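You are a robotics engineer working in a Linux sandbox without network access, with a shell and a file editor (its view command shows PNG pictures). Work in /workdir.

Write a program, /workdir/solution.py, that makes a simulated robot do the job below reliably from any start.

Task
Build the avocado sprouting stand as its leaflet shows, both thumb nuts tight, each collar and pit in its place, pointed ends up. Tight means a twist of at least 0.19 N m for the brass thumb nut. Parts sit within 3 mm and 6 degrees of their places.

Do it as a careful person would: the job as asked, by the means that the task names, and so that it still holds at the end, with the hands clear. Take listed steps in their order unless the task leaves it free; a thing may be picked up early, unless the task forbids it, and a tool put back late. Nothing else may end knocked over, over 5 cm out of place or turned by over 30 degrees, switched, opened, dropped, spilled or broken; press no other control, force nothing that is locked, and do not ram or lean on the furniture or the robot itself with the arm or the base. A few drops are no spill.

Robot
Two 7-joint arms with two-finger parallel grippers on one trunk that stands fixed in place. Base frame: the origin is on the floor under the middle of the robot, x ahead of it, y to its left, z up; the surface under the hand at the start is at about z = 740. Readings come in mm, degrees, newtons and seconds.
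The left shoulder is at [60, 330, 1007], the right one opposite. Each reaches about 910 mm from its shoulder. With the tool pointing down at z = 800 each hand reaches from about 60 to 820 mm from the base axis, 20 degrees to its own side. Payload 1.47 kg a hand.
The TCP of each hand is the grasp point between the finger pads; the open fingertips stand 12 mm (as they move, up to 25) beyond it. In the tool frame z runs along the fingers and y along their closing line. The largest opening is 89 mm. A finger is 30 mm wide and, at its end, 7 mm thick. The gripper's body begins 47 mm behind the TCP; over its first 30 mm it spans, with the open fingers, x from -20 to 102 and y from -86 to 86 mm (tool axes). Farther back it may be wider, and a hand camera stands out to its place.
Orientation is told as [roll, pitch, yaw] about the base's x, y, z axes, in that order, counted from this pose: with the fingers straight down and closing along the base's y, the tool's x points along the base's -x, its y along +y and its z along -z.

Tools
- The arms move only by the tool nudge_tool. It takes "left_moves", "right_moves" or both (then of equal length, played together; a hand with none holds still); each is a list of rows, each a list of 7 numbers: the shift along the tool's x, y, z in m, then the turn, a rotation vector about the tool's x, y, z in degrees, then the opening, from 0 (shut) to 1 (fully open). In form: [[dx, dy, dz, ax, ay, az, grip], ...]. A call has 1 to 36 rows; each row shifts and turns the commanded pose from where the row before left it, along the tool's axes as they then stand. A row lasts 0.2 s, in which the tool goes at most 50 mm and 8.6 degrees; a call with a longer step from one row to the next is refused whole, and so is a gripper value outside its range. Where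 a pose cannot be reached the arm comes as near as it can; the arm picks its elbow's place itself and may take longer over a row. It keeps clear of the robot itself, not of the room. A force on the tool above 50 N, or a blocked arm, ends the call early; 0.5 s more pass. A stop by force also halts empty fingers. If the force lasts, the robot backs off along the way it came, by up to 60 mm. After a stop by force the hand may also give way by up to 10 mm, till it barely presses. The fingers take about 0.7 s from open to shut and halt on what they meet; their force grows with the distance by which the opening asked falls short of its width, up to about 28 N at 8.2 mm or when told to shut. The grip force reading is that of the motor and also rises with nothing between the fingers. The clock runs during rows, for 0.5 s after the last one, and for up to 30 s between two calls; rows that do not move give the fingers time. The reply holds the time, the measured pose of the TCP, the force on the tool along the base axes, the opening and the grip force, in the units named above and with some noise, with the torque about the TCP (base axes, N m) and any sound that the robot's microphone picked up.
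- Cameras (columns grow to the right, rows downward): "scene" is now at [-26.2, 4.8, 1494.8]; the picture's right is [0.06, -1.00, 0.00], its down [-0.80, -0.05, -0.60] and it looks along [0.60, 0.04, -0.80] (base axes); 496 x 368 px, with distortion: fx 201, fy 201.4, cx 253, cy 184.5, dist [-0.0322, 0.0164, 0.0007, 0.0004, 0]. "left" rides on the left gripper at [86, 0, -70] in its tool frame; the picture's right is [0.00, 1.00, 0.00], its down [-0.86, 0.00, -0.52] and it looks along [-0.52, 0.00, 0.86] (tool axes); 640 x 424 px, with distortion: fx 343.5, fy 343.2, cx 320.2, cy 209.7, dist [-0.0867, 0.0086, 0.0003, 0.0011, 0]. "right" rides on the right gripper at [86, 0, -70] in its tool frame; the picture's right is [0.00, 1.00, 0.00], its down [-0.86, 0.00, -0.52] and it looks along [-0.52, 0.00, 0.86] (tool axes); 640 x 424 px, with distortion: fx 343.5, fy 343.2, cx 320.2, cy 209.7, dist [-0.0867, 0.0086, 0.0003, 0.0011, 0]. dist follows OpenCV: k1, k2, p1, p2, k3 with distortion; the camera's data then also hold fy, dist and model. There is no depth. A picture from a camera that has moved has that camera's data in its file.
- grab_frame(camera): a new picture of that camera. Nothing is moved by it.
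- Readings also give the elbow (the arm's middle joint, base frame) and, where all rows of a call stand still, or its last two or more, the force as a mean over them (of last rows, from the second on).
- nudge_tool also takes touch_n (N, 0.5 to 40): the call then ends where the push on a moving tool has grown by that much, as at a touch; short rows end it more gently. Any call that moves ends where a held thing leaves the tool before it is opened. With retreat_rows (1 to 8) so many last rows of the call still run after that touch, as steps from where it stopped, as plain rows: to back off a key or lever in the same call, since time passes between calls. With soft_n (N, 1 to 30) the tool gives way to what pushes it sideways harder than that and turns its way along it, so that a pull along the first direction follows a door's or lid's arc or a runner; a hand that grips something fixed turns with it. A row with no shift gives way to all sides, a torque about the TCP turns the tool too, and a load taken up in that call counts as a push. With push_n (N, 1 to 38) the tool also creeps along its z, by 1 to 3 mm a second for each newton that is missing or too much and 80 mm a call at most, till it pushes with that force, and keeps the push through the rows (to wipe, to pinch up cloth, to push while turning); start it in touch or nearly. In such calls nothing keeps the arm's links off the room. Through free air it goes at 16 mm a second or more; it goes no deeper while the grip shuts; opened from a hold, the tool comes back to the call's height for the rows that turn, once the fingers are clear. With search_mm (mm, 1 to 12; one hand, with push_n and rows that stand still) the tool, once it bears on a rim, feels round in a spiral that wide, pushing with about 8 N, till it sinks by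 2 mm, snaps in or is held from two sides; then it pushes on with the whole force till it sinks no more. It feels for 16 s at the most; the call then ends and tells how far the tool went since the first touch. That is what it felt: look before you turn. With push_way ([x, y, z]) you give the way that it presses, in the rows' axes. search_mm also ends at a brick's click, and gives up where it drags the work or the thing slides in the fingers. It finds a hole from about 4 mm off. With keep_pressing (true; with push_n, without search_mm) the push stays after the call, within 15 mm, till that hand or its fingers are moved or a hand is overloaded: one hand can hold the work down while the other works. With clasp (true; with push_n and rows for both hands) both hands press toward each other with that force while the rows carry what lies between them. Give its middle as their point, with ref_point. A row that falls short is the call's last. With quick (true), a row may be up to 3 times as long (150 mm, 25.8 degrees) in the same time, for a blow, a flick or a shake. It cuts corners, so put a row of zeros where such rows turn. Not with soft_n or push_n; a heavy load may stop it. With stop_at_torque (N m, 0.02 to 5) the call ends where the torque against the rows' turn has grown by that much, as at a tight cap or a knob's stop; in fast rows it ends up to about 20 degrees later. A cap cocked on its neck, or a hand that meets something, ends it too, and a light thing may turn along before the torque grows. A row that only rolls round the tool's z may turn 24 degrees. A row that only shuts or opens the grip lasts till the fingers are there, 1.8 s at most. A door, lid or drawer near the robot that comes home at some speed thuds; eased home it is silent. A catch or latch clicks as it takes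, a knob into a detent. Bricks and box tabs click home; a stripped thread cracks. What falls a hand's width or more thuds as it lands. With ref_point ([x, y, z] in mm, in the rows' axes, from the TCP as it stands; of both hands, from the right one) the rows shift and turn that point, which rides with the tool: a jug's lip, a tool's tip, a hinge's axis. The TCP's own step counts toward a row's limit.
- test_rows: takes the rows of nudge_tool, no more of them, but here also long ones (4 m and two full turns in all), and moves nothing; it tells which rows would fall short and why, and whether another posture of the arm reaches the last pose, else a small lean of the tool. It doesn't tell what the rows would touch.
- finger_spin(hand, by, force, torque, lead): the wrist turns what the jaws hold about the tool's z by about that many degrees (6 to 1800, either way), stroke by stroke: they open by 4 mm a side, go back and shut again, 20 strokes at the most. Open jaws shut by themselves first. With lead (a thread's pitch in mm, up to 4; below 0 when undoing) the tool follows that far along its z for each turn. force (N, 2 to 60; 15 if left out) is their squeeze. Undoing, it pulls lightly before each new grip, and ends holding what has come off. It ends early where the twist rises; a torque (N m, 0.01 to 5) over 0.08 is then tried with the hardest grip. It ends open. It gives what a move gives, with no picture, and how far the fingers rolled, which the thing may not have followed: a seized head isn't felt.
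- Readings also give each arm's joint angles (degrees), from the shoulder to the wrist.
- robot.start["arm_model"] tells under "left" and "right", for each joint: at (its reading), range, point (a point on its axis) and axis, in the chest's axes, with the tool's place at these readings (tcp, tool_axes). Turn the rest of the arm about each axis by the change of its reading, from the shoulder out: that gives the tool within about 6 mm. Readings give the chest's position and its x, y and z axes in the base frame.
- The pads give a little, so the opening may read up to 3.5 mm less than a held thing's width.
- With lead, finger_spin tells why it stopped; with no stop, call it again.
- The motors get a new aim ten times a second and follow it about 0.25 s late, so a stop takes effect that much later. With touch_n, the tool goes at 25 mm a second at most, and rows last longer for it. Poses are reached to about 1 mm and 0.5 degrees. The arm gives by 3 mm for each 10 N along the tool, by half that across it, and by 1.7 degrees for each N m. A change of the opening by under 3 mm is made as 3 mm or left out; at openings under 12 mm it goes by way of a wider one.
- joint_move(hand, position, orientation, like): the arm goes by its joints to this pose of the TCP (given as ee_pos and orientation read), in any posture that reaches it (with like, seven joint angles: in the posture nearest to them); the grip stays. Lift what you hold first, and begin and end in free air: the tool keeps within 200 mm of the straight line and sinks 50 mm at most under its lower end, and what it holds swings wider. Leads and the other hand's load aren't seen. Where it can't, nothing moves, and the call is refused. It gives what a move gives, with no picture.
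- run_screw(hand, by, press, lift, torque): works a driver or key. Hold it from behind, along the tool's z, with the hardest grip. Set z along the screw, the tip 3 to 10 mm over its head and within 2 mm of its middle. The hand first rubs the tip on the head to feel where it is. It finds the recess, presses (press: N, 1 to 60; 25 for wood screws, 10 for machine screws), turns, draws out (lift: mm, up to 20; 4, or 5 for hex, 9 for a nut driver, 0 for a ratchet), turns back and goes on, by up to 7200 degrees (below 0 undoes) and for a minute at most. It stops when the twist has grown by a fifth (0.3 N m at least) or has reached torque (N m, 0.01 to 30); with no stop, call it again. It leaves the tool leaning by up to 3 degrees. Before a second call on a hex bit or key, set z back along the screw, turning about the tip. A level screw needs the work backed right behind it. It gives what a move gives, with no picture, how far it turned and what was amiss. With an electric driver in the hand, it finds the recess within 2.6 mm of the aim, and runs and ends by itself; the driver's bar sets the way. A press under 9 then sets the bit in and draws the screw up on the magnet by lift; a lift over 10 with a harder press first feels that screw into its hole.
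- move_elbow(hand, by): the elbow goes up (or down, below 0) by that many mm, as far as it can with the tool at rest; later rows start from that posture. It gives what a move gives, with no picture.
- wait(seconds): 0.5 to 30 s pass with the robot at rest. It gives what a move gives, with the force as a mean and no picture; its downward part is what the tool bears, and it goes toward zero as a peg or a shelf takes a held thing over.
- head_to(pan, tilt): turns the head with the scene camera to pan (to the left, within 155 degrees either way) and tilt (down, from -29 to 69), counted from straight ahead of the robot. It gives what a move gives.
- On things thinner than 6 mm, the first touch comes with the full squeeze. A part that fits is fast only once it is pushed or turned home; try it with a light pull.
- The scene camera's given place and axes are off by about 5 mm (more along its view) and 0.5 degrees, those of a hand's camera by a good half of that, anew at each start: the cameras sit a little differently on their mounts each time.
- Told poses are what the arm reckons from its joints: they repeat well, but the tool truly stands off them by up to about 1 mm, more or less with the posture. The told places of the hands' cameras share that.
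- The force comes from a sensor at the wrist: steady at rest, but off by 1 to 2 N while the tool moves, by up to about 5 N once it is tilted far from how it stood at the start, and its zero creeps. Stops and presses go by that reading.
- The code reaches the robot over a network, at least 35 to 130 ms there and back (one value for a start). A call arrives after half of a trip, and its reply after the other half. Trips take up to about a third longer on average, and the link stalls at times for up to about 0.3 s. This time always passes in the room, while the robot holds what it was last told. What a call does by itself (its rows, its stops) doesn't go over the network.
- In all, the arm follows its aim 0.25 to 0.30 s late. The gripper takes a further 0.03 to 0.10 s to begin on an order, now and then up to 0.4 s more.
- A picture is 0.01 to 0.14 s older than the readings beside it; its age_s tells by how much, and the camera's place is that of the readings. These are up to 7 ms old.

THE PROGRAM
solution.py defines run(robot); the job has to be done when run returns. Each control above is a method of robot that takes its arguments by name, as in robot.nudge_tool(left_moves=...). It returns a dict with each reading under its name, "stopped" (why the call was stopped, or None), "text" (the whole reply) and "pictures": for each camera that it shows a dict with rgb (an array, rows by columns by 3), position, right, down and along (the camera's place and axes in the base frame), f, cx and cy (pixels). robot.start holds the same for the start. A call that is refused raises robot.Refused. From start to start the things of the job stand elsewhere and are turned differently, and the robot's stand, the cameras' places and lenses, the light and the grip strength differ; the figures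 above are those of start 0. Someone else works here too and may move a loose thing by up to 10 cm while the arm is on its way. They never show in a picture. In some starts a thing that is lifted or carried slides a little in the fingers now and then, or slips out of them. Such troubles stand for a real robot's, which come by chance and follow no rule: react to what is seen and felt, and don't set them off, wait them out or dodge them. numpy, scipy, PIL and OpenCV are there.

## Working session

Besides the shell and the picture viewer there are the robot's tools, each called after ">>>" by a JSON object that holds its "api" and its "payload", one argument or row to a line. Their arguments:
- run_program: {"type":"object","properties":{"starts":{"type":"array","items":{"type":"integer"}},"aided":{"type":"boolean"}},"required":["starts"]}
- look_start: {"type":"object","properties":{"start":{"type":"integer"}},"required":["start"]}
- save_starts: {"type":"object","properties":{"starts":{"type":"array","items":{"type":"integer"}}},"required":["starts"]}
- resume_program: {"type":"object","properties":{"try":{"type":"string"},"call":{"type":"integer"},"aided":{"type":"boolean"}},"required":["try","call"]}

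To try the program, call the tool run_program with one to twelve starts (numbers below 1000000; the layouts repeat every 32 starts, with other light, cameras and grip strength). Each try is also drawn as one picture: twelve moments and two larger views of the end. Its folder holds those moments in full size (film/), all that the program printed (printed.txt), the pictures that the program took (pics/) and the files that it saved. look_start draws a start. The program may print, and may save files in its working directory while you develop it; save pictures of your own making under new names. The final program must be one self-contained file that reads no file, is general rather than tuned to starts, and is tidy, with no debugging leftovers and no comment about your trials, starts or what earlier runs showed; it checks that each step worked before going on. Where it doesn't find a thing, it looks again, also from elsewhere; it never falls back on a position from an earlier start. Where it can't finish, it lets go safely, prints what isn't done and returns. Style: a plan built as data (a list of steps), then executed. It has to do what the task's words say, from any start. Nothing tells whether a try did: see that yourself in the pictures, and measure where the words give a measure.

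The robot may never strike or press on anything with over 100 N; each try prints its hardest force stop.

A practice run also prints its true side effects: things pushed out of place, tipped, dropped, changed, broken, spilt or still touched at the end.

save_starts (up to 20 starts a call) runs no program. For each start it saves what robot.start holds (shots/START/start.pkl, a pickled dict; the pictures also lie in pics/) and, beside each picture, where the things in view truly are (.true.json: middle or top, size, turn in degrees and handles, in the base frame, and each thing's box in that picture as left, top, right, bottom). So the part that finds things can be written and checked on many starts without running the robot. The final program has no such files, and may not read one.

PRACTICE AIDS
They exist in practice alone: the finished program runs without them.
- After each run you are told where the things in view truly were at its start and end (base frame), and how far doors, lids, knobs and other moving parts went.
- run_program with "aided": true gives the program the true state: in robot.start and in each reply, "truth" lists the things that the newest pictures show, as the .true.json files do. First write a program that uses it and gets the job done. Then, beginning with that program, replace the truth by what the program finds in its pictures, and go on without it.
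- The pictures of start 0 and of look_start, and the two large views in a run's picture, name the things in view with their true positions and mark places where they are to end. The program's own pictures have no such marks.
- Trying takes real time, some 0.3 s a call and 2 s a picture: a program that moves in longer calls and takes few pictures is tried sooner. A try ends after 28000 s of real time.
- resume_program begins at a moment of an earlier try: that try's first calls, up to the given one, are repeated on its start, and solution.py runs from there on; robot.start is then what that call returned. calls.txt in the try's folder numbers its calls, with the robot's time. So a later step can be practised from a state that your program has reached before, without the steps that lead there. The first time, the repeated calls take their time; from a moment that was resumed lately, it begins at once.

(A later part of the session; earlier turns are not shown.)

>>> {"api": "run_program", "payload": {
  "starts": [1]
}}

```text
start 1: the program ran to its end; ended at 12 s after 14 calls; force stops 0; side effects: none; picture: runs/004_start1/film.png
truly, at the start (base frame, mm): sprouting stand base middle [634.0, 4.0, 751.0], turned -91.0 degrees; stand post middle [581.0, 282.0, 791.0], turned -109.0 degrees; stand post middle [562.0, 229.0, 791.0], turned -109.0 degrees; vase rail middle [398.0, 127.0, 748.0], turned -75.0 degrees; glass vase middle [430.0, 389.0, 790.0], turned -139.0 degrees; white pit collar middle [635.0, -285.0, 749.0], turned 156.0 degrees; bare avocado pit middle [746.0, -203.0, 809.0], turned -89.0 degrees; glass vase middle [756.0, 279.0, 790.0], turned -4.0 degrees; teal pit collar middle [470.0, -282.0, 749.0], turned 123.0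 degrees; sprouted avocado pit middle [747.0, -263.0, 807.0], turned -89.0 degrees; glass vase middle [664.0, 272.0, 790.0], turned -86.0 degrees; yellow pit collar middle [533.0, -183.0, 749.0], turned -114.0 degrees; leafy avocado pit middle [764.0, 116.0, 755.0], turned 2.0 degrees; bamboo stake middle [748.0, -299.0, 852.0], turned -89.0 degrees; brass thumb nut middle [583.0, 398.0, 748.0], turned 37.0 degrees; brass thumb nut middle [675.0, 335.0, 748.0], turned -171.0 degrees
truly, at the end (base frame, mm): sprouting stand base middle [634.0, 4.0, 751.0], turned -91.0 degrees; stand post middle [581.0, 282.0, 791.0], turned -109.0 degrees; stand post middle [562.0, 229.0, 791.0], turned -109.0 degrees; vase rail middle [398.0, 127.0, 748.0], turned -75.0 degrees; glass vase middle [430.0, 389.0, 790.0], turned -139.0 degrees; white pit collar middle [635.0, -285.0, 749.0], turned 156.0 degrees; bare avocado pit middle [746.0, -203.0, 809.0], turned -89.0 degrees; glass vase middle [756.0, 279.0, 790.0], turned -4.0 degrees; teal pit collar middle [470.0, -282.0, 749.0], turned 123.0 degrees; sprouted avocado pit middle [747.0, -263.0, 807.0], turned -89.0 degrees; glass vase middle [664.0, 272.0, 790.0], turned -86.0 degrees; yellow pit collar middle [533.0, -183.0, 749.0], turned -114.0 degrees; leafy avocado pit middle [764.0, 116.0, 755.0], turned 2.0 degrees; bamboo stake middle [748.0, -299.0, 852.0], turned -89.0 degrees; brass thumb nut middle [675.0, 335.0, 748.0], turned -171.0 degrees; sprouting stand leaflet middle [897.0, 22.0, 873.0], turned -90.0 degrees
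, 0.0, 1.0]]
head pan, tilt: [1.9, 53.2]
[]
taken ['stopped', 'text', 'taken', 'pictures']
time_s: 8.5
left_ee_pos: [720.0, 119.1, 909.5]
left_orientation: [-0.1, -40.1, 0.0]
left_ft_force: [1.5, -1.2, -0.5]
left_moment: [0.16, 0.12, 0.12]
left_gripper_width: 88.8
left_grasp_force: 0.0
left_joint angles: [26.7, 28.3, -10.7, 104.2, -36.4, 11.8, -127.6]
left_elbow: [229.0, 256.0, 1239.9]
right_ee_pos: [417.1, -199.1, 1070.9]
right_orientation: [0.0, -0.2, 0.3]
right_ft_force: [0.1, -0.1, -0.2]
right_moment: [0.03, 0.01, 0.0]
right_gripper_width: 88.8
right_grasp_force: 0.1
right_joint angles: [80.7, -31.2, -46.2, 118.3, -22.2, 84.8, -139.2]
right_elbow: [78.1, -455.0, 1276.0]
left joints allow a turn about the tool's z of: [60.0, -360.0]
chest position: [0.3, -0.0, 1007.0]
chest axes: [[1.0, 0.0001, 0.0], [-0.0001, 1.0, -0.0001], [0.0, 0.0001, 1.0]]
head pan, tilt: [1.9, 53.2]
[]
taken ['stopped', 'text', 'taken', 'pictures']
time_s: 10.2
left_ee_pos: [719.4, -0.6, 909.7]
left_orientation: [-0.1, -39.9, -0.1]
left_ft_force: [1.4, -1.8, 0.0]
left_moment: [0.2, 0.17, 0.17]
left_gripper_width: 88.8
left_grasp_force: 0.0
left_joint angles: [37.5, 37.1, -11.1, 89.1, -33.8, 22.5, -121.6]
left_elbow: [239.0, 204.8, 1210.0]
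right_ee_pos: [417.0, -199.5, 1070.9]
right_orientation: [0.0, -0.2, 0.2]
right_ft_force: [-0.1, 0.0, -0.1]
right_moment: [-0.01, -0.01, 0.0]
right_gripper_width: 88.8
right_grasp_force: 0.1
right_joint angles: [80.7, -31.2, -46.1, 118.3, -22.2, 84.8, -139.2]
right_elbow: [78.1, -455.0, 1276.0]
left joints allow a turn about the tool's z of: [60.0, -350.0]
chest position: [0.3, -0.2, 1007.0]
chest axes: [[1.0, -0.0001, 0.0], [0.0001, 1.0, 0.0], [0.0, 0.0, 1.0]]
head pan, tilt: [1.9, 53.2]
[]
taken ['stopped', 'text', 'taken', 'pictures']
time_s: 11.7
left_ee_pos: [719.3, -0.3, 910.1]
left_orientation: [-0.1, -39.9, 0.0]
left_ft_force: [1.5, -1.2, 0.0]
left_moment: [0.15, 0.16, 0.12]
left_gripper_width: 88.8
left_grasp_force: 0.0
left_joint angles: [37.5, 37.1, -11.2, 89.2, -33.8, 22.4, -121.5]
left_elbow: [239.0, 205.8, 1209.8]
right_ee_pos: [417.1, -199.2, 1070.9]
right_orientation: [0.0, -0.2, 0.3]
right_ft_force: [0.1, -0.1, -0.3]
right_moment: [0.02, 0.02, 0.0]
right_gripper_width: 88.8
right_grasp_force: 0.1
right_joint angles: [80.7, -31.2, -46.2, 118.2, -22.2, 84.8, -139.2]
right_elbow: [78.0, -455.1, 1277.1]
chest position: [0.3, -0.1, 1007.0]
chest axes: [[1.0, 0.0, 0.0], [0.0, 1.0, 0.0], [0.0, 0.0, 1.0]]
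head pan, tilt: [-0.1, 34.9] []
```

```bash
cd /workdir; python3 -c "
import cv2,numpy as np
for k,rg in enumerate([range(9,21),range(21,33)]):
  ims=[cv2.putText(cv2.resize(cv2.imread(f'shots/{s%32}/pics/000_scene.png')[80:270,90:410],None,fx=2,fy=2,interpolation=cv2.INTER_CUBIC),str(s),(10,30),0,1,(0,0,255),2) for s in rg]
  cv2.imwrite(f'pics/m{k}.png',np.vstack([np.hstack(ims[i*3:i*3+3]) for i in range(4)]))
"
python3 - <<'E'
import json
for s in range(32):
    th={}
    for c in ['scene','left','right']:
        for t in json.load(open(f'/workdir/shots/{s}/pics/000_{c}.true.json'))['things']:
            th[(t['name'],tuple(t['centre']))]=t
    o=[]
    for k in sorted(th):
        t=th[k]; n=t['name']; c=[int(v) for v in t['centre']]
        if 'rail' in n or 'leafy' in n: o.append(f"{n[:5]}{c}y{t['yaw']:.0f}t{t['tilt']}")
        elif 'base' in n: o.append(f"base{c[:2]}y{t['yaw']:.0f}")
        elif t['tilt']>1: o.append(f"{n}{c}t{t['tilt']}")
    print(s,len(th),*o)
E
```

```text
0 16 leafy[536, -249, 755]y111t93 base[648, 29]y-89 vase [439, 26, 749]y175t2
1 16 leafy[764, 116, 755]y2t93 base[634, 4]y-91 vase [398, 127, 748]y-75t3
2 16 leafy[499, -266, 758]y141t93 base[649, -10]y-89 vase [442, -61, 755]y-58t7
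3 16 leafy[728, 155, 764]y69t90 base[646, 90]y-90 vase [479, 47, 759]y103t3
4 16 leafy[789, -207, 755]y-159t93 base[637, 16]y-87 vase [461, -226, 744]y-68t0
5 16 leafy[568, -183, 758]y82t89 base[634, 2]y-88 vase [458, -188, 744]y-72t0
6 16 leafy[724, -91, 757]y-165t91 base[642, -5]y-91 vase [398, 145, 744]y-92t0
7 16 leafy[788, -446, 755]y10t93 base[630, -124]y-90 vase [439, -265, 759]y-76t6
8 16 leafy[787, -478, 755]y-33t93 base[654, -18]y-95 vase [541, -74, 762]y92t0
9 16 leafy[686, -237, 758]y-162t94 base[646, 40]y-90 vase [424, -16, 762]y165t15
10 16 leafy[938, -174, 761]y-53t87 base[646, 40]y-90 vase [431, -124, 762]y-179t5
11 16 leafy[440, -227, 755]y-123t93 base[646, 26]y-90 vase [427, -113, 755]y-17t4
12 16 leafy[609, -202, 755]y1t93 base[682, 60]y-79 vase [437, 7, 759]y155t17
13 16 leafy[740, -57, 755]y173t93 base[659, 6]y-83 vase [392, 118, 744]y-91t0
14 16 leafy[696, -290, 757]y-7t91 base[634, -69]y-86 vase [440, -116, 755]y-87t5
15 16 leafy[796, -283, 758]y175t89 base[672, -27]y-96 vase [473, -25, 754]y68t4
16 16 leafy[817, -417, 755]y-154t93 base[646, -110]y-90 vase [558, -135, 759]y89t18
17 16 leafy[720, -79, 755]y-174t93 base[625, -55]y-90 vase [409, -132, 748]y60t2
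18 16 leafy[640, -326, 755]y-174t93 base[653, -33]y86 vase [513, -292, 762]y97t0
19 16 leafy[838, -272, 755]y-36t93 base[637, -4]y-89 vase [452, -181, 744]y-76t0
20 16 leafy[666, -426, 753]y-2t101 base[643, -40]y-85 vase [457, -244, 758]y-80t6
21 16 leafy[665, -311, 758]y-18t88 base[634, 31]y-90 vase [461, -235, 754]y77t4
22 16 leafy[835, -231, 755]y-25t93 base[642, 65]y-95 vase [540, -208, 760]y4t6
23 16 leafy[561, -92, 757]y79t89 base[636, 91]y-91 vase [511, -198, 757]y155t26
24 16 leafy[428, -45, 755]y-168t93 base[646, 40]y-90 vase [542, -7, 762]y84t0
25 16 leafy[656, -213, 755]y135t93 base[646, -10]y-90 vase [442, -132, 762]y-140t0
26 16 leafy[395, -235, 758]y29t93 base[658, -45]y-99 vase [530, -63, 762]y-91t0
27 16 leafy[621, -228, 757]y-161t91 base[646, 90]y-90 vase [401, 29, 749]y-117t3
28 16 leafy[750, -36, 755]y13t93 base[634, 32]y-89 vase [456, -66, 758]y-55t10
29 16 leafy[824, -327, 755]y-150t93 base[629, -12]y-90 vase [435, -153, 748]y66t2
30 16 leafy[637, -85, 755]y168t93 base[716, 125]y-97 vase [432, -111, 754]y-101t18
31 16 leafy[829, -214, 755]y8t93 base[646, 190]y-90 vase [488, 57, 761]y110t5
```

```bash
cd /workdir; ls runs/004_start1 runs/004_start1/pics; head -c 2500 runs/004_start1/printed.txt; cat runs/004_start1/calls.txt | cut -c1-200
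```

```text
runs/004_start1:
calls.txt
film
film.png
pics
printed.txt
solution.py

runs/004_start1/pics:
000_left.json
000_left.png
000_right.json
000_right.png
000_scene.json
000_scene.png
003_left.json
003_left.png
005_left.json
005_left.png
008_left.json
008_left.png
010_left.json
010_left.png
012_left.json
012_left.png
015_left.json
015_left.png
['Refused', 'start']
{'stopped': None, 'text': 'every row is in reach', 'every row is in reach': '', 'pictures': {}}
time_s: 2.2
left_ee_pos: [620.2, 29.5, 1000.7]
left_orientation: [-0.2, -34.8, 0.0]
left_ft_force: [1.4, -1.0, 0.3]
left_moment: [0.12, 0.17, 0.07]
left_gripper_width: 88.8
left_grasp_force: 0.2
left_joint angles: [41.3, 12.8, -10.3, 107.5, -28.7, 32.8, -127.6]
left_elbow: [152.8, 261.0, 1281.0]
right_ee_pos: [417.1, -199.1, 1070.9]
right_orientation: [0.0, -0.2, 0.3]
right_ft_force: [0.1, -0.1, -0.1]
right_moment: [0.01, 0.03, 0.0]
right_gripper_width: 88.8
right_grasp_force: 0.1
right_joint angles: [80.7, -31.2, -46.2, 118.2, -22.2, 84.8, -139.2]
right_elbow: [77.8, -454.8, 1275.8]
left joints allow a turn about the tool's z of: [50.0, -360.0]
chest position: [0.3, -0.1, 1007.0]
chest axes: [[1.0, 0.0, 0.0], [0.0, 1.0, 0.0], [0.0, 0.0, 1.0]]
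head pan, tilt: [1.9, 53.2]
[]
taken ['stopped', 'text', 'taken', 'pictures']
time_s: 3.7
left_ee_pos: [699.9, 61.4, 979.5]
left_orientation: [0.4, -45.0, 0.0]
left_ft_force: [1.3, -1.7, -0.4]
left_moment: [0.18, 0.1, 0.18]
left_gripper_width: 88.8
left_grasp_force: 0.0
left_joint angles: [39.1, 22.7, -17.0, 102.7, -40.6, 18.3, -119.4]
left_elbow: [193.0, 241.1, 1258.0]
right_ee_pos: [417.2, -199.1, 1070.9]
right_orientation: [0.0, -0.2, 0.3]
right_ft_force: [-0.1, -0.1, -0.2]
right_moment: [0.02, -0.01, 0.01]
right_gripper_width: 88.8
right_grasp_force: 0.1
right_joint angles: [80.7, -31.2, -46.2, 118.2, -22.2, 84.8, -139.2]
right_elbow: [77.8, -454.8, 1275.8]
left joints allow a turn about the tool's z of: [60.0, -360.0]
chest position: [0.3, -0.1, 1007.0]
chest axes: [[1.0, 0.0, 0.0], [0.0, 1.0, 0.0], [0.0, 0.0, 1.0]]
head pan, tilt: [1.9, 53.2]
[]
taken ['stopped', 'text', 'taken', 'pictures']
time_s: 5.1
left_ee_pos: [719.7, 118.8, 959.7]
left_orientation: [0.1, -50.2, -0.3]
left_ft_force: [1.5, -1.8, -0.1]
left_moment: [0.18, 0.13, 0.21]
left_gripper_width: 88.8
left_grasp_force: 0.1
left_joint angles: [42.2, 25.5, -30.0, 107.1, -50.7, 3.7, -110.6]
left_elbow: [202.0, 237.0, 1251.9]
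right_ee_pos: [417.2, -199.0, 1070.9]
right_orientation: [0.0, -0.2, 0.3]
right_ft_force: [0.1, -0.1, 0.0]
right_moment: [0.02, 0.02, 0.0]
right_gripper_width: 88.8
right_grasp_force: 0.1
right_joint angles: [80.7, -31.2, -46.2, 118.2, -22.2, 84.8, -139.2]
right_elbow: [78.1, -455.0, 1277.0]
left joints allow a turn about the tool's z of: [70.0, -360.0]
chest position: [0.3, -0.0, 1007.0]
chest axes: [[1.0, 0.0001, 0.1 0.1 s test_rows
2 2.2 s nudge_tool
3 2.3 s grab_frame
4 3.7 s nudge_tool
5 3.9 s grab_frame
6 5.1 s nudge_tool
7 5.2 s grab_frame
8 6.7 s nudge_tool
9 6.8 s grab_frame
10 8.5 s nudge_tool
11 8.6 s grab_frame
12 10.2 s nudge_tool
13 10.4 s grab_frame
14 11.7 s head_to
```

View /workdir/pics/m0.png

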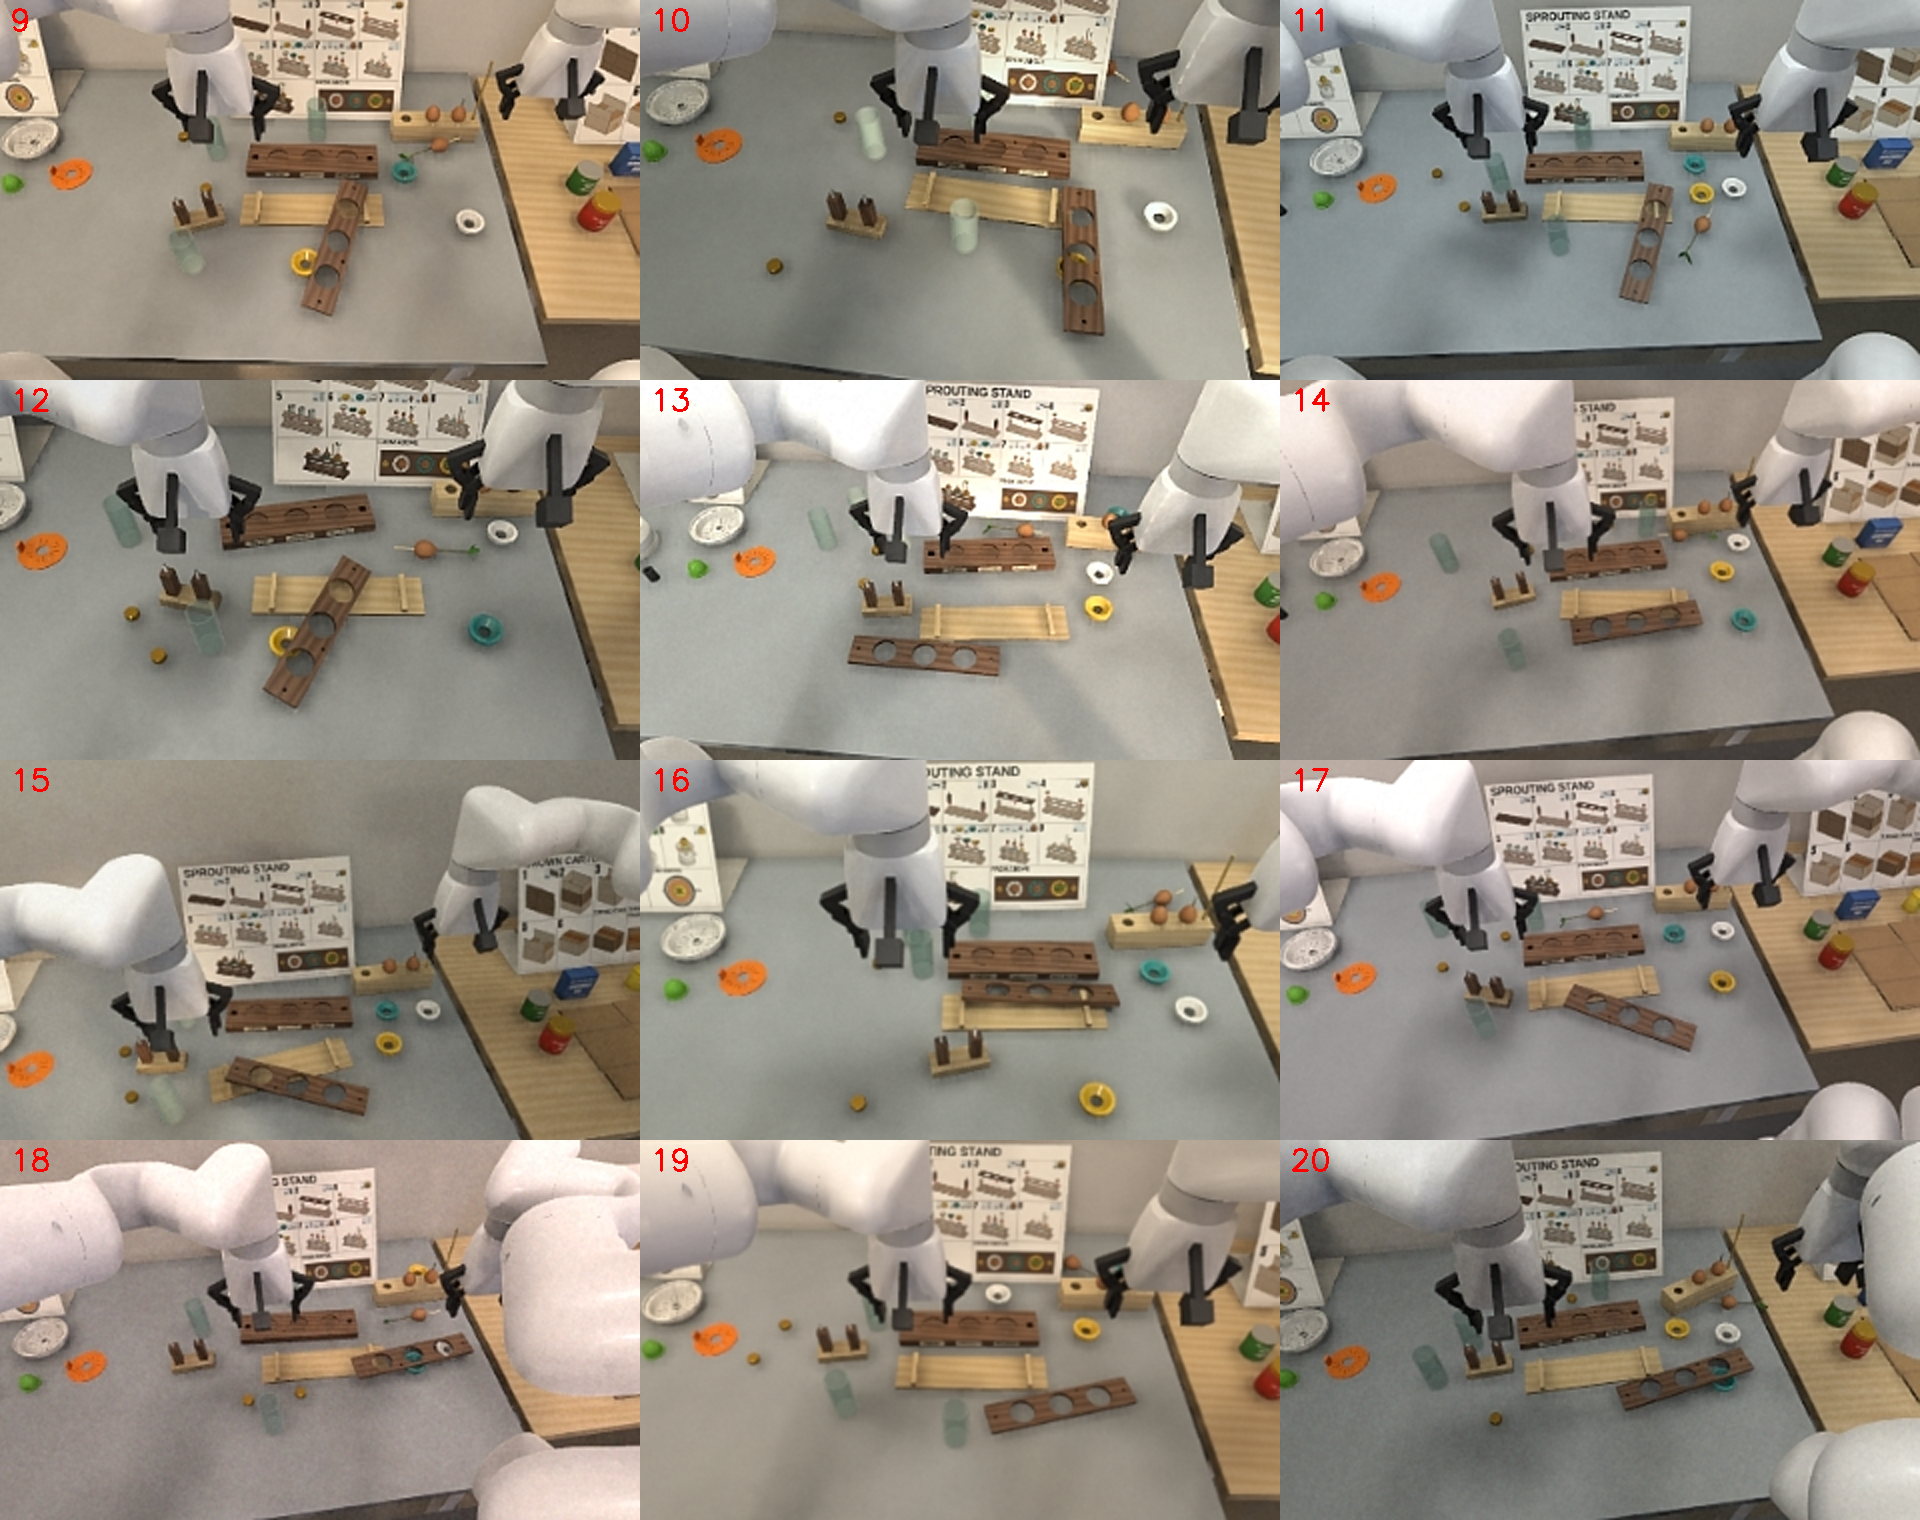

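```bash
cd /workdir; python3 -c "
import cv2,numpy as np
ims=[cv2.imread(f'runs/004_start1/pics/{n:03d}_left.png')[::-1,::-1] for n in (3,5,8,10,12,15)]
cv2.imwrite('pics/m.png',np.vstack([np.hstack(ims[i*2:i*2+2]) for i in range(3)]))
"
```

```text
(no output)
```

View /workdir/pics/m.png

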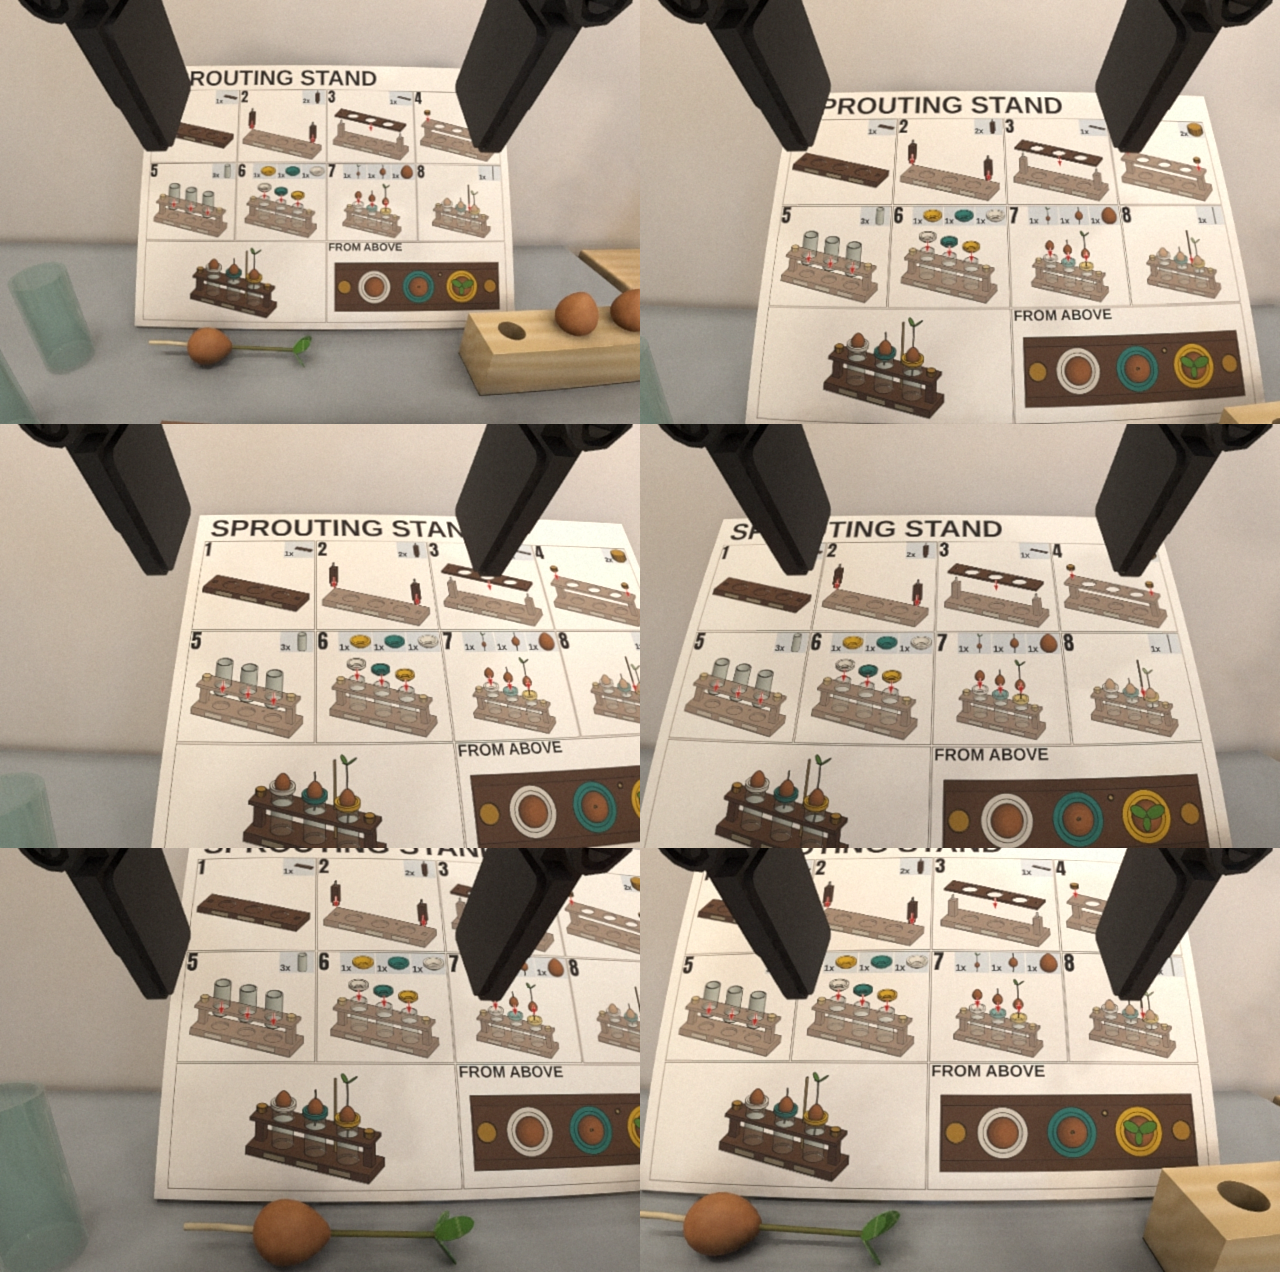

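```bash
cd /workdir; mkdir -p dev; cat > dev/basic.py <<'E'
import numpy as np, cv2, pickle
from scipy.spatial.transform import Rotation as Rot
R0=np.diag([-1.,1,-1])
CAM=np.array([86.,0,-70]); ALONG=np.array([-0.517,0,0.856])
def pose(r,h):
    return np.array(r[h+'_ee_pos'],float), Rot.from_euler('xyz',r[h+'_orientation'],degrees=True).as_matrix()@R0
def ori(roll,pitch,yaw): return Rot.from_euler('xyz',[roll,pitch,yaw],degrees=True).as_matrix()@R0
class B:
    def __init__(s,robot): s.r=robot; s.last=robot.start; s.n=0
    def go(s,h,p,R,g=1,step=35,still=0,**k):
        p0,Ra=pose(s.last,h); p=np.array(p,float)
        rv=Rot.from_matrix(Ra.T@R).as_rotvec()
        n=int(max(1,np.ceil(np.linalg.norm(p-p0)/step),np.ceil(np.degrees(np.linalg.norm(rv))/8)))
        rows=[];Rc=Ra
        for i in range(n):
            rows.append(list(Rc.T@(p-p0)/n/1000)+list(np.degrees(rv)/n)+[g]); Rc=Rc@Rot.from_rotvec(rv/n).as_matrix()
        rows+=[[0]*6+[g]]*still
        s.last=r=s.r.nudge_tool(**{h+'_moves':rows},**k)
        s.show(h,p)
        return s.last
    def show(s,h,p=None):
        r=s.last
        print(r['time_s'],h,None if p is None else np.round(p,1),r[h+'_ee_pos'],r[h+'_orientation'],'F',r[h+'_ft_force'],'M',r[h+'_moment'],'w',r[h+'_gripper_width'],r[h+'_grasp_force'],r['stopped'],{k:v for k,v in r.items() if not k.startswith(('left','right','chest','head','text','pictures','truth','time_s','stopped'))})
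    def look(s,h,target,dist,pitch,yaw,name):
        R=ori(0,pitch,yaw); p=np.array(target)-R@(ALONG*dist+CAM)
        s.go(h,p,R,still=2); s.snap(h,name)
    def snap(s,h,name):
        f=s.r.grab_frame(camera=h); pic=f['pictures'][h]
        pickle.dump((pic,f.get('truth'),{k:v for k,v in s.last.items() if k!='pictures'}),open(name+'.pkl','wb'))
        return f
E
cat dev/basic.py > solution.py; cat >> solution.py <<'E'
def run(robot):
    b=B(robot)
    b.go('right',[400,-400,1050],ori(0,0,0))
    b.look('left',[634,4,762],260,31,0,'base_top')
    b.look('left',[634,100,762],170,20,0,'base_l')
    b.look('left',[634,-80,762],170,20,0,'base_r')
    b.look('left',[634,4,762],250,-20,0,'base_front')
    b.look('left',[420,127,752],270,31,15,'rail_top')
    b.look('left',[571,255,800],180,-25,-19,'post_side')
    b.look('left',[571,255,800],200,20,-19,'post_top')
    b.go('left',[520,398,950],ori(0,0,0))
    b.look('left',[583,398,750],170,0,0,'nut')
    b.go('left',[400,398,1000],ori(0,0,0))
    b.look('left',[430,389,800],230,0,0,'vase')
    b.go('left',[400,398,1000],ori(0,0,0))
    b.look('right',[533,-183,750],170,20,0,'collar_top')
    b.look('right',[533,-183,750],170,-20,0,'collar_side')
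    b.look('right',[746,-233,800],220,-35,0,'rack_side')
    b.look('right',[746,-200,800],220,0,0,'rack_top')
E
```

```text
(no output)
```

>>> {"api": "run_program", "payload": {
  "starts": [1],
  "aided": true
}}

```text
start 1: the program ran to its end; ended at 39 s after 30 calls; force stops 0; side effects: none; picture: runs/005_start1/film.png
truly, at the start (base frame, mm): sprouting stand base middle [634.0, 4.0, 751.0], turned -91.0 degrees; stand post middle [581.0, 282.0, 791.0], turned -109.0 degrees; stand post middle [562.0, 229.0, 791.0], turned -109.0 degrees; vase rail middle [398.0, 127.0, 748.0], turned -75.0 degrees; glass vase middle [430.0, 389.0, 790.0], turned -139.0 degrees; white pit collar middle [635.0, -285.0, 749.0], turned 156.0 degrees; bare avocado pit middle [746.0, -203.0, 809.0], turned -89.0 degrees; glass vase middle [756.0, 279.0, 790.0], turned -4.0 degrees; teal pit collar middle [470.0, -282.0, 749.0], turned 123.0 degrees; sprouted avocado pit middle [747.0, -263.0, 807.0], turned -89.0 degrees; glass vase middle [664.0, 272.0, 790.0], turned -86.0 degrees; yellow pit collar middle [533.0, -183.0, 749.0], turned -114.0 degrees; leafy avocado pit middle [764.0, 116.0, 755.0], turned 2.0 degrees; bamboo stake middle [748.0, -299.0, 852.0], turned -89.0 degrees; brass thumb nut middle [583.0, 398.0, 748.0], turned 37.0 degrees; brass thumb nut middle [675.0, 335.0, 748.0], turned -171.0 degrees
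truly, at the end (base frame, mm): sprouting stand base middle [634.0, 4.0, 751.0], turned -91.0 degrees; stand post middle [581.0, 282.0, 791.0], turned -109.0 degrees; stand post middle [562.0, 229.0, 791.0], turned -109.0 degrees; vase rail middle [398.0, 127.0, 748.0], turned -75.0 degrees; glass vase middle [430.0, 389.0, 790.0], turned -139.0 degrees; white pit collar middle [635.0, -285.0, 749.0], turned 156.0 degrees; bare avocado pit middle [746.0, -203.0, 809.0], turned -89.0 degrees; glass vase middle [756.0, 279.0, 790.0], turned -4.0 degrees; teal pit collar middle [470.0, -282.0, 749.0], turned 123.0 degrees; sprouted avocado pit middle [747.0, -263.0, 807.0], turned -89.0 degrees; glass vase middle [664.0, 272.0, 790.0], turned -86.0 degrees; yellow pit collar middle [533.0, -183.0, 749.0], turned -114.0 degrees; leafy avocado pit middle [764.0, 116.0, 755.0], turned 2.0 degrees; bamboo stake middle [748.0, -299.0, 852.0], turned -89.0 degrees; brass thumb nut middle [583.0, 398.0, 748.0], turned 37.0 degrees; brass thumb nut middle [675.0, 335.0, 748.0], turned -171.0 degrees
1.9 right [ 400. -400. 1050.] [399.4, -400.6, 1049.6] [0.2, 0.2, -0.1] F [-0.3, -0.4, 0.1] M [0.05, -0.04, 0.01] w 88.8 0.1 None {}
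4.1 left [671.1   4.  917.7] [600.5, 52.0, 946.5] [0.0, 21.7, -0.2] F [-1.0, 0.6, 0.4] M [-0.08, -0.15, 0.05] w 88.8 0.1 None {}
5.8 left [658.1 100.  833.6] [650.6, 97.3, 843.0] [-0.1, 20.1, 0.2] F [-0.9, -0.4, 0.6] M [0.06, -0.15, -0.01] w 88.8 0.0 None {}
6.8 left [658.1 -80.  833.6] [649.6, 94.0, 842.7] [0.0, 20.0, 0.2] F [-1.0, 0.2, 0.2] M [-0.01, -0.15, 0.01] w 88.8 0.0 None {}
9.4 left [544.1   4.  882.5] [545.0, 3.3, 882.0] [0.0, -20.1, 0.1] F [0.9, -0.5, -0.2] M [0.07, 0.11, 0.02] w 88.8 0.1 None {}
12.0 left [455.8 136.6 917.7] [455.4, 137.1, 918.1] [-0.3, 31.0, 15.1] F [-1.9, -0.4, 0.7] M [0.08, -0.29, 0.01] w 88.8 0.0 None {}
16.5 left [531.4 268.7 873.2] [531.4, 268.2, 873.1] [0.0, -24.9, -19.1] F [0.6, -0.8, 0.0] M [0.11, 0.07, 0.03] w 88.8 0.1 None {}
19.1 left [588.3 249.1 901. ] [588.7, 248.2, 900.6] [0.1, 20.2, -19.2] F [-0.6, 0.0, 0.1] M [0.0, -0.08, 0.0] w 88.8 0.0 None {}
21.1 left [520. 398. 950.] [519.4, 398.6, 949.8] [-0.1, -0.2, 0.3] F [0.1, 0.4, -0.4] M [-0.03, 0.02, 0.01] w 88.8 0.1 None {}
23.0 left [581.1 398.  825.5] [581.4, 398.0, 825.2] [-0.2, -0.1, -0.3] F [0.3, -0.1, -0.2] M [0.02, 0.04, 0.0] w 88.8 0.0 None {}
25.4 left [ 400.  398. 1000.] [399.7, 397.3, 1000.3] [0.3, -0.2, 0.3] F [0.1, 0.1, 0.0] M [0.0, 0.02, 0.0] w 88.8 0.1 None {}
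27.1 left [397.1 389.  926.9] [397.1, 388.6, 927.5] [-0.3, 0.1, -0.2] F [0.2, 0.2, -0.1] M [-0.02, 0.03, 0.01] w 88.8 0.1 None {}
28.5 left [ 400.  398. 1000.] [400.0, 397.4, 1000.9] [0.2, 0.2, 0.2] F [0.1, 0.1, -0.1] M [0.0, 0.02, 0.01] w 88.8 0.1 None {}
31.8 right [ 557.1 -183.   821.6] [556.4, -182.7, 821.4] [-0.1, 19.7, 0.2] F [0.2, -0.7, 0.1] M [0.09, 0.0, -0.03] w 88.8 0.0 None {}
34.0 right [ 505.4 -183.   820.3] [505.9, -182.7, 820.7] [-0.1, -19.6, -0.2] F [0.1, 0.9, -0.5] M [-0.13, 0.0, -0.05] w 88.8 0.0 None {}
36.2 right [ 655.4 -233.   881. ] [655.2, -233.2, 881.5] [0.2, -35.0, 0.0] F [0.1, 2.0, -0.7] M [-0.25, -0.04, -0.17] w 88.8 0.1 None {}
38.4 right [ 718.3 -200.   918.3] [717.9, -199.1, 918.7] [-0.2, -0.3, 0.1] F [0.2, 0.0, 0.0] M [0.01, 0.02, 0.0] w 88.8 0.1 None {}
```

```bash
cd /workdir; ls runs/005_start1; cat > dev/mont.py <<'E'
import sys,pickle,cv2,numpy as np
# usage: mont.py out cols scale files...
out,cols,sc=sys.argv[1],int(sys.argv[2]),float(sys.argv[3])
ims=[]
for f in sys.argv[4:]:
    crop=None
    if ':' in f: f,c=f.split(':'); crop=list(map(int,c.split(',')))
    im=pickle.load(open(f,'rb'))[0]['rgb'][:,:,::-1] if f.endswith('pkl') else cv2.imread(f)
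    if crop: im=im[crop[1]:crop[3],crop[0]:crop[2]]
    im=cv2.resize(np.ascontiguousarray(im),None,fx=sc,fy=sc,interpolation=cv2.INTER_CUBIC if sc>1 else cv2.INTER_AREA)
    cv2.putText(im,f.split('/')[-1][:-4],(4,14),0,0.5,(0,0,255),1); ims.append(im)
H=max(i.shape[0] for i in ims);W=max(i.shape[1] for i in ims)
ims=[np.pad(i,((0,H-i.shape[0]),(0,W-i.shape[1]),(0,0))) for i in ims]
while len(ims)%cols: ims.append(np.zeros_like(ims[0]))
cv2.imwrite(out,np.vstack([np.hstack(ims[i:i+cols]) for i in range(0,len(ims),cols)]))
E
cd runs/005_start1; python3 ../../dev/mont.py ../../pics/m.png 3 1 base_top.pkl base_l.pkl base_front.pkl rail_top.pkl post_side.pkl post_top.pkl nut.pkl vase.pkl collar_top.pkl collar_side.pkl rack_side.pkl rack_top.pkl; python3 -c "
import pickle
p=pickle.load(open('rack_top.pkl','rb')); print(p[1])"
```

```text
base_front.pkl
base_l.pkl
base_r.pkl
base_top.pkl
calls.txt
collar_side.pkl
collar_top.pkl
film
film.png
nut.pkl
pics
post_side.pkl
post_top.pkl
printed.txt
rack_side.pkl
rack_top.pkl
rail_top.pkl
solution.py
vase.pkl
[{'name': 'sprouting stand base', 'centre': [634.0, 4.0, 751.0], 'size': [294.0, 84.0, 22.0], 'yaw': -91.0, 'tilt': 0, 'foot_top_z': [740.0, 762.0]}, {'name': 'stand post', 'centre': [581.0, 282.0, 791.0], 'size': [20.0, 20.0, 92.0], 'yaw': -109.0, 'tilt': 0, 'foot_top_z': [745.0, 837.0]}, {'name': 'stand post', 'centre': [562.0, 229.0, 791.0], 'size': [20.0, 20.0, 92.0], 'yaw': -109.0, 'tilt': 0, 'foot_top_z': [745.0, 837.0]}, {'name': 'vase rail', 'centre': [398.0, 127.0, 748.0], 'size': [290.0, 60.0, 9.0], 'yaw': -75.0, 'tilt': 3, 'foot_top_z': [740.0, 755.0]}, {'name': 'glass vase', 'centre': [430.0, 389.0, 790.0], 'size': [46.0, 46.0, 100.0], 'yaw': -139.0, 'tilt': 0, 'foot_top_z': [740.0, 840.0]}, {'name': 'white pit collar',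 'centre': [635.0, -285.0, 749.0], 'size': [56.0, 56.0, 18.0], 'yaw': 156.0, 'tilt': 0, 'foot_top_z': [740.0, 758.0]}, {'name': 'bare avocado pit', 'centre': [746.0, -203.0, 809.0], 'size': [35.0, 35.0, 43.0], 'yaw': -89.0, 'tilt': 0, 'foot_top_z': [787.0, 830.0]}, {'name': 'glass vase', 'centre': [756.0, 279.0, 790.0], 'size': [46.0, 46.0, 100.0], 'yaw': -4.0, 'tilt': 0, 'foot_top_z': [740.0, 840.0]}, {'name': 'teal pit collar', 'centre': [470.0, -282.0, 749.0], 'size': [56.0, 56.0, 18.0], 'yaw': 123.0, 'tilt': 0, 'foot_top_z': [740.0, 758.0]}, {'name': 'sprouted avocado pit', 'centre': [747.0, -263.0, 807.0], 'size': [35.0, 35.0, 91.0], 'yaw': -89.0, 'tilt': 0, 'foot_top_z': [761.0, 852.0]}, {'name': 'glass vase', 'centre': [664.0, 272.0, 790.0], 'size': [46.0, 46.0, 100.0], 'yaw': -86.0, 'tilt': 0, 'foot_top_z': [740.0, 840.0]}, {'name': 'yellow pit collar', 'centre': [533.0, -183.0, 749.0], 'size': [56.0, 56.0, 18.0], 'yaw': -114.0, 'tilt': 0, 'foot_top_z': [740.0, 758.0]}, {'name': 'leafy avocado pit', 'centre': [764.0, 116.0, 755.0], 'size': [40.0, 35.0, 158.0], 'yaw': 2.0, 'tilt': 93, 'foot_top_z': [725.0, 785.0]}, {'name': 'bamboo stake', 'centre': [748.0, -299.0, 852.0], 'size': [6.0, 6.0, 200.0], 'yaw': -89.0, 'tilt': 0, 'foot_top_z': [752.0, 952.0]}, {'name': 'brass thumb nut', 'centre': [583.0, 398.0, 748.0], 'size': [24.0, 24.0, 16.0], 'yaw': 37.0, 'tilt': 0, 'foot_top_z': [740.0, 756.0]}, {'name': 'brass thumb nut', 'centre': [675.0, 335.0, 748.0], 'size': [24.0, 24.0, 16.0], 'yaw': -171.0, 'tilt': 0, 'foot_top_z': [740.0, 756.0]}]
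```

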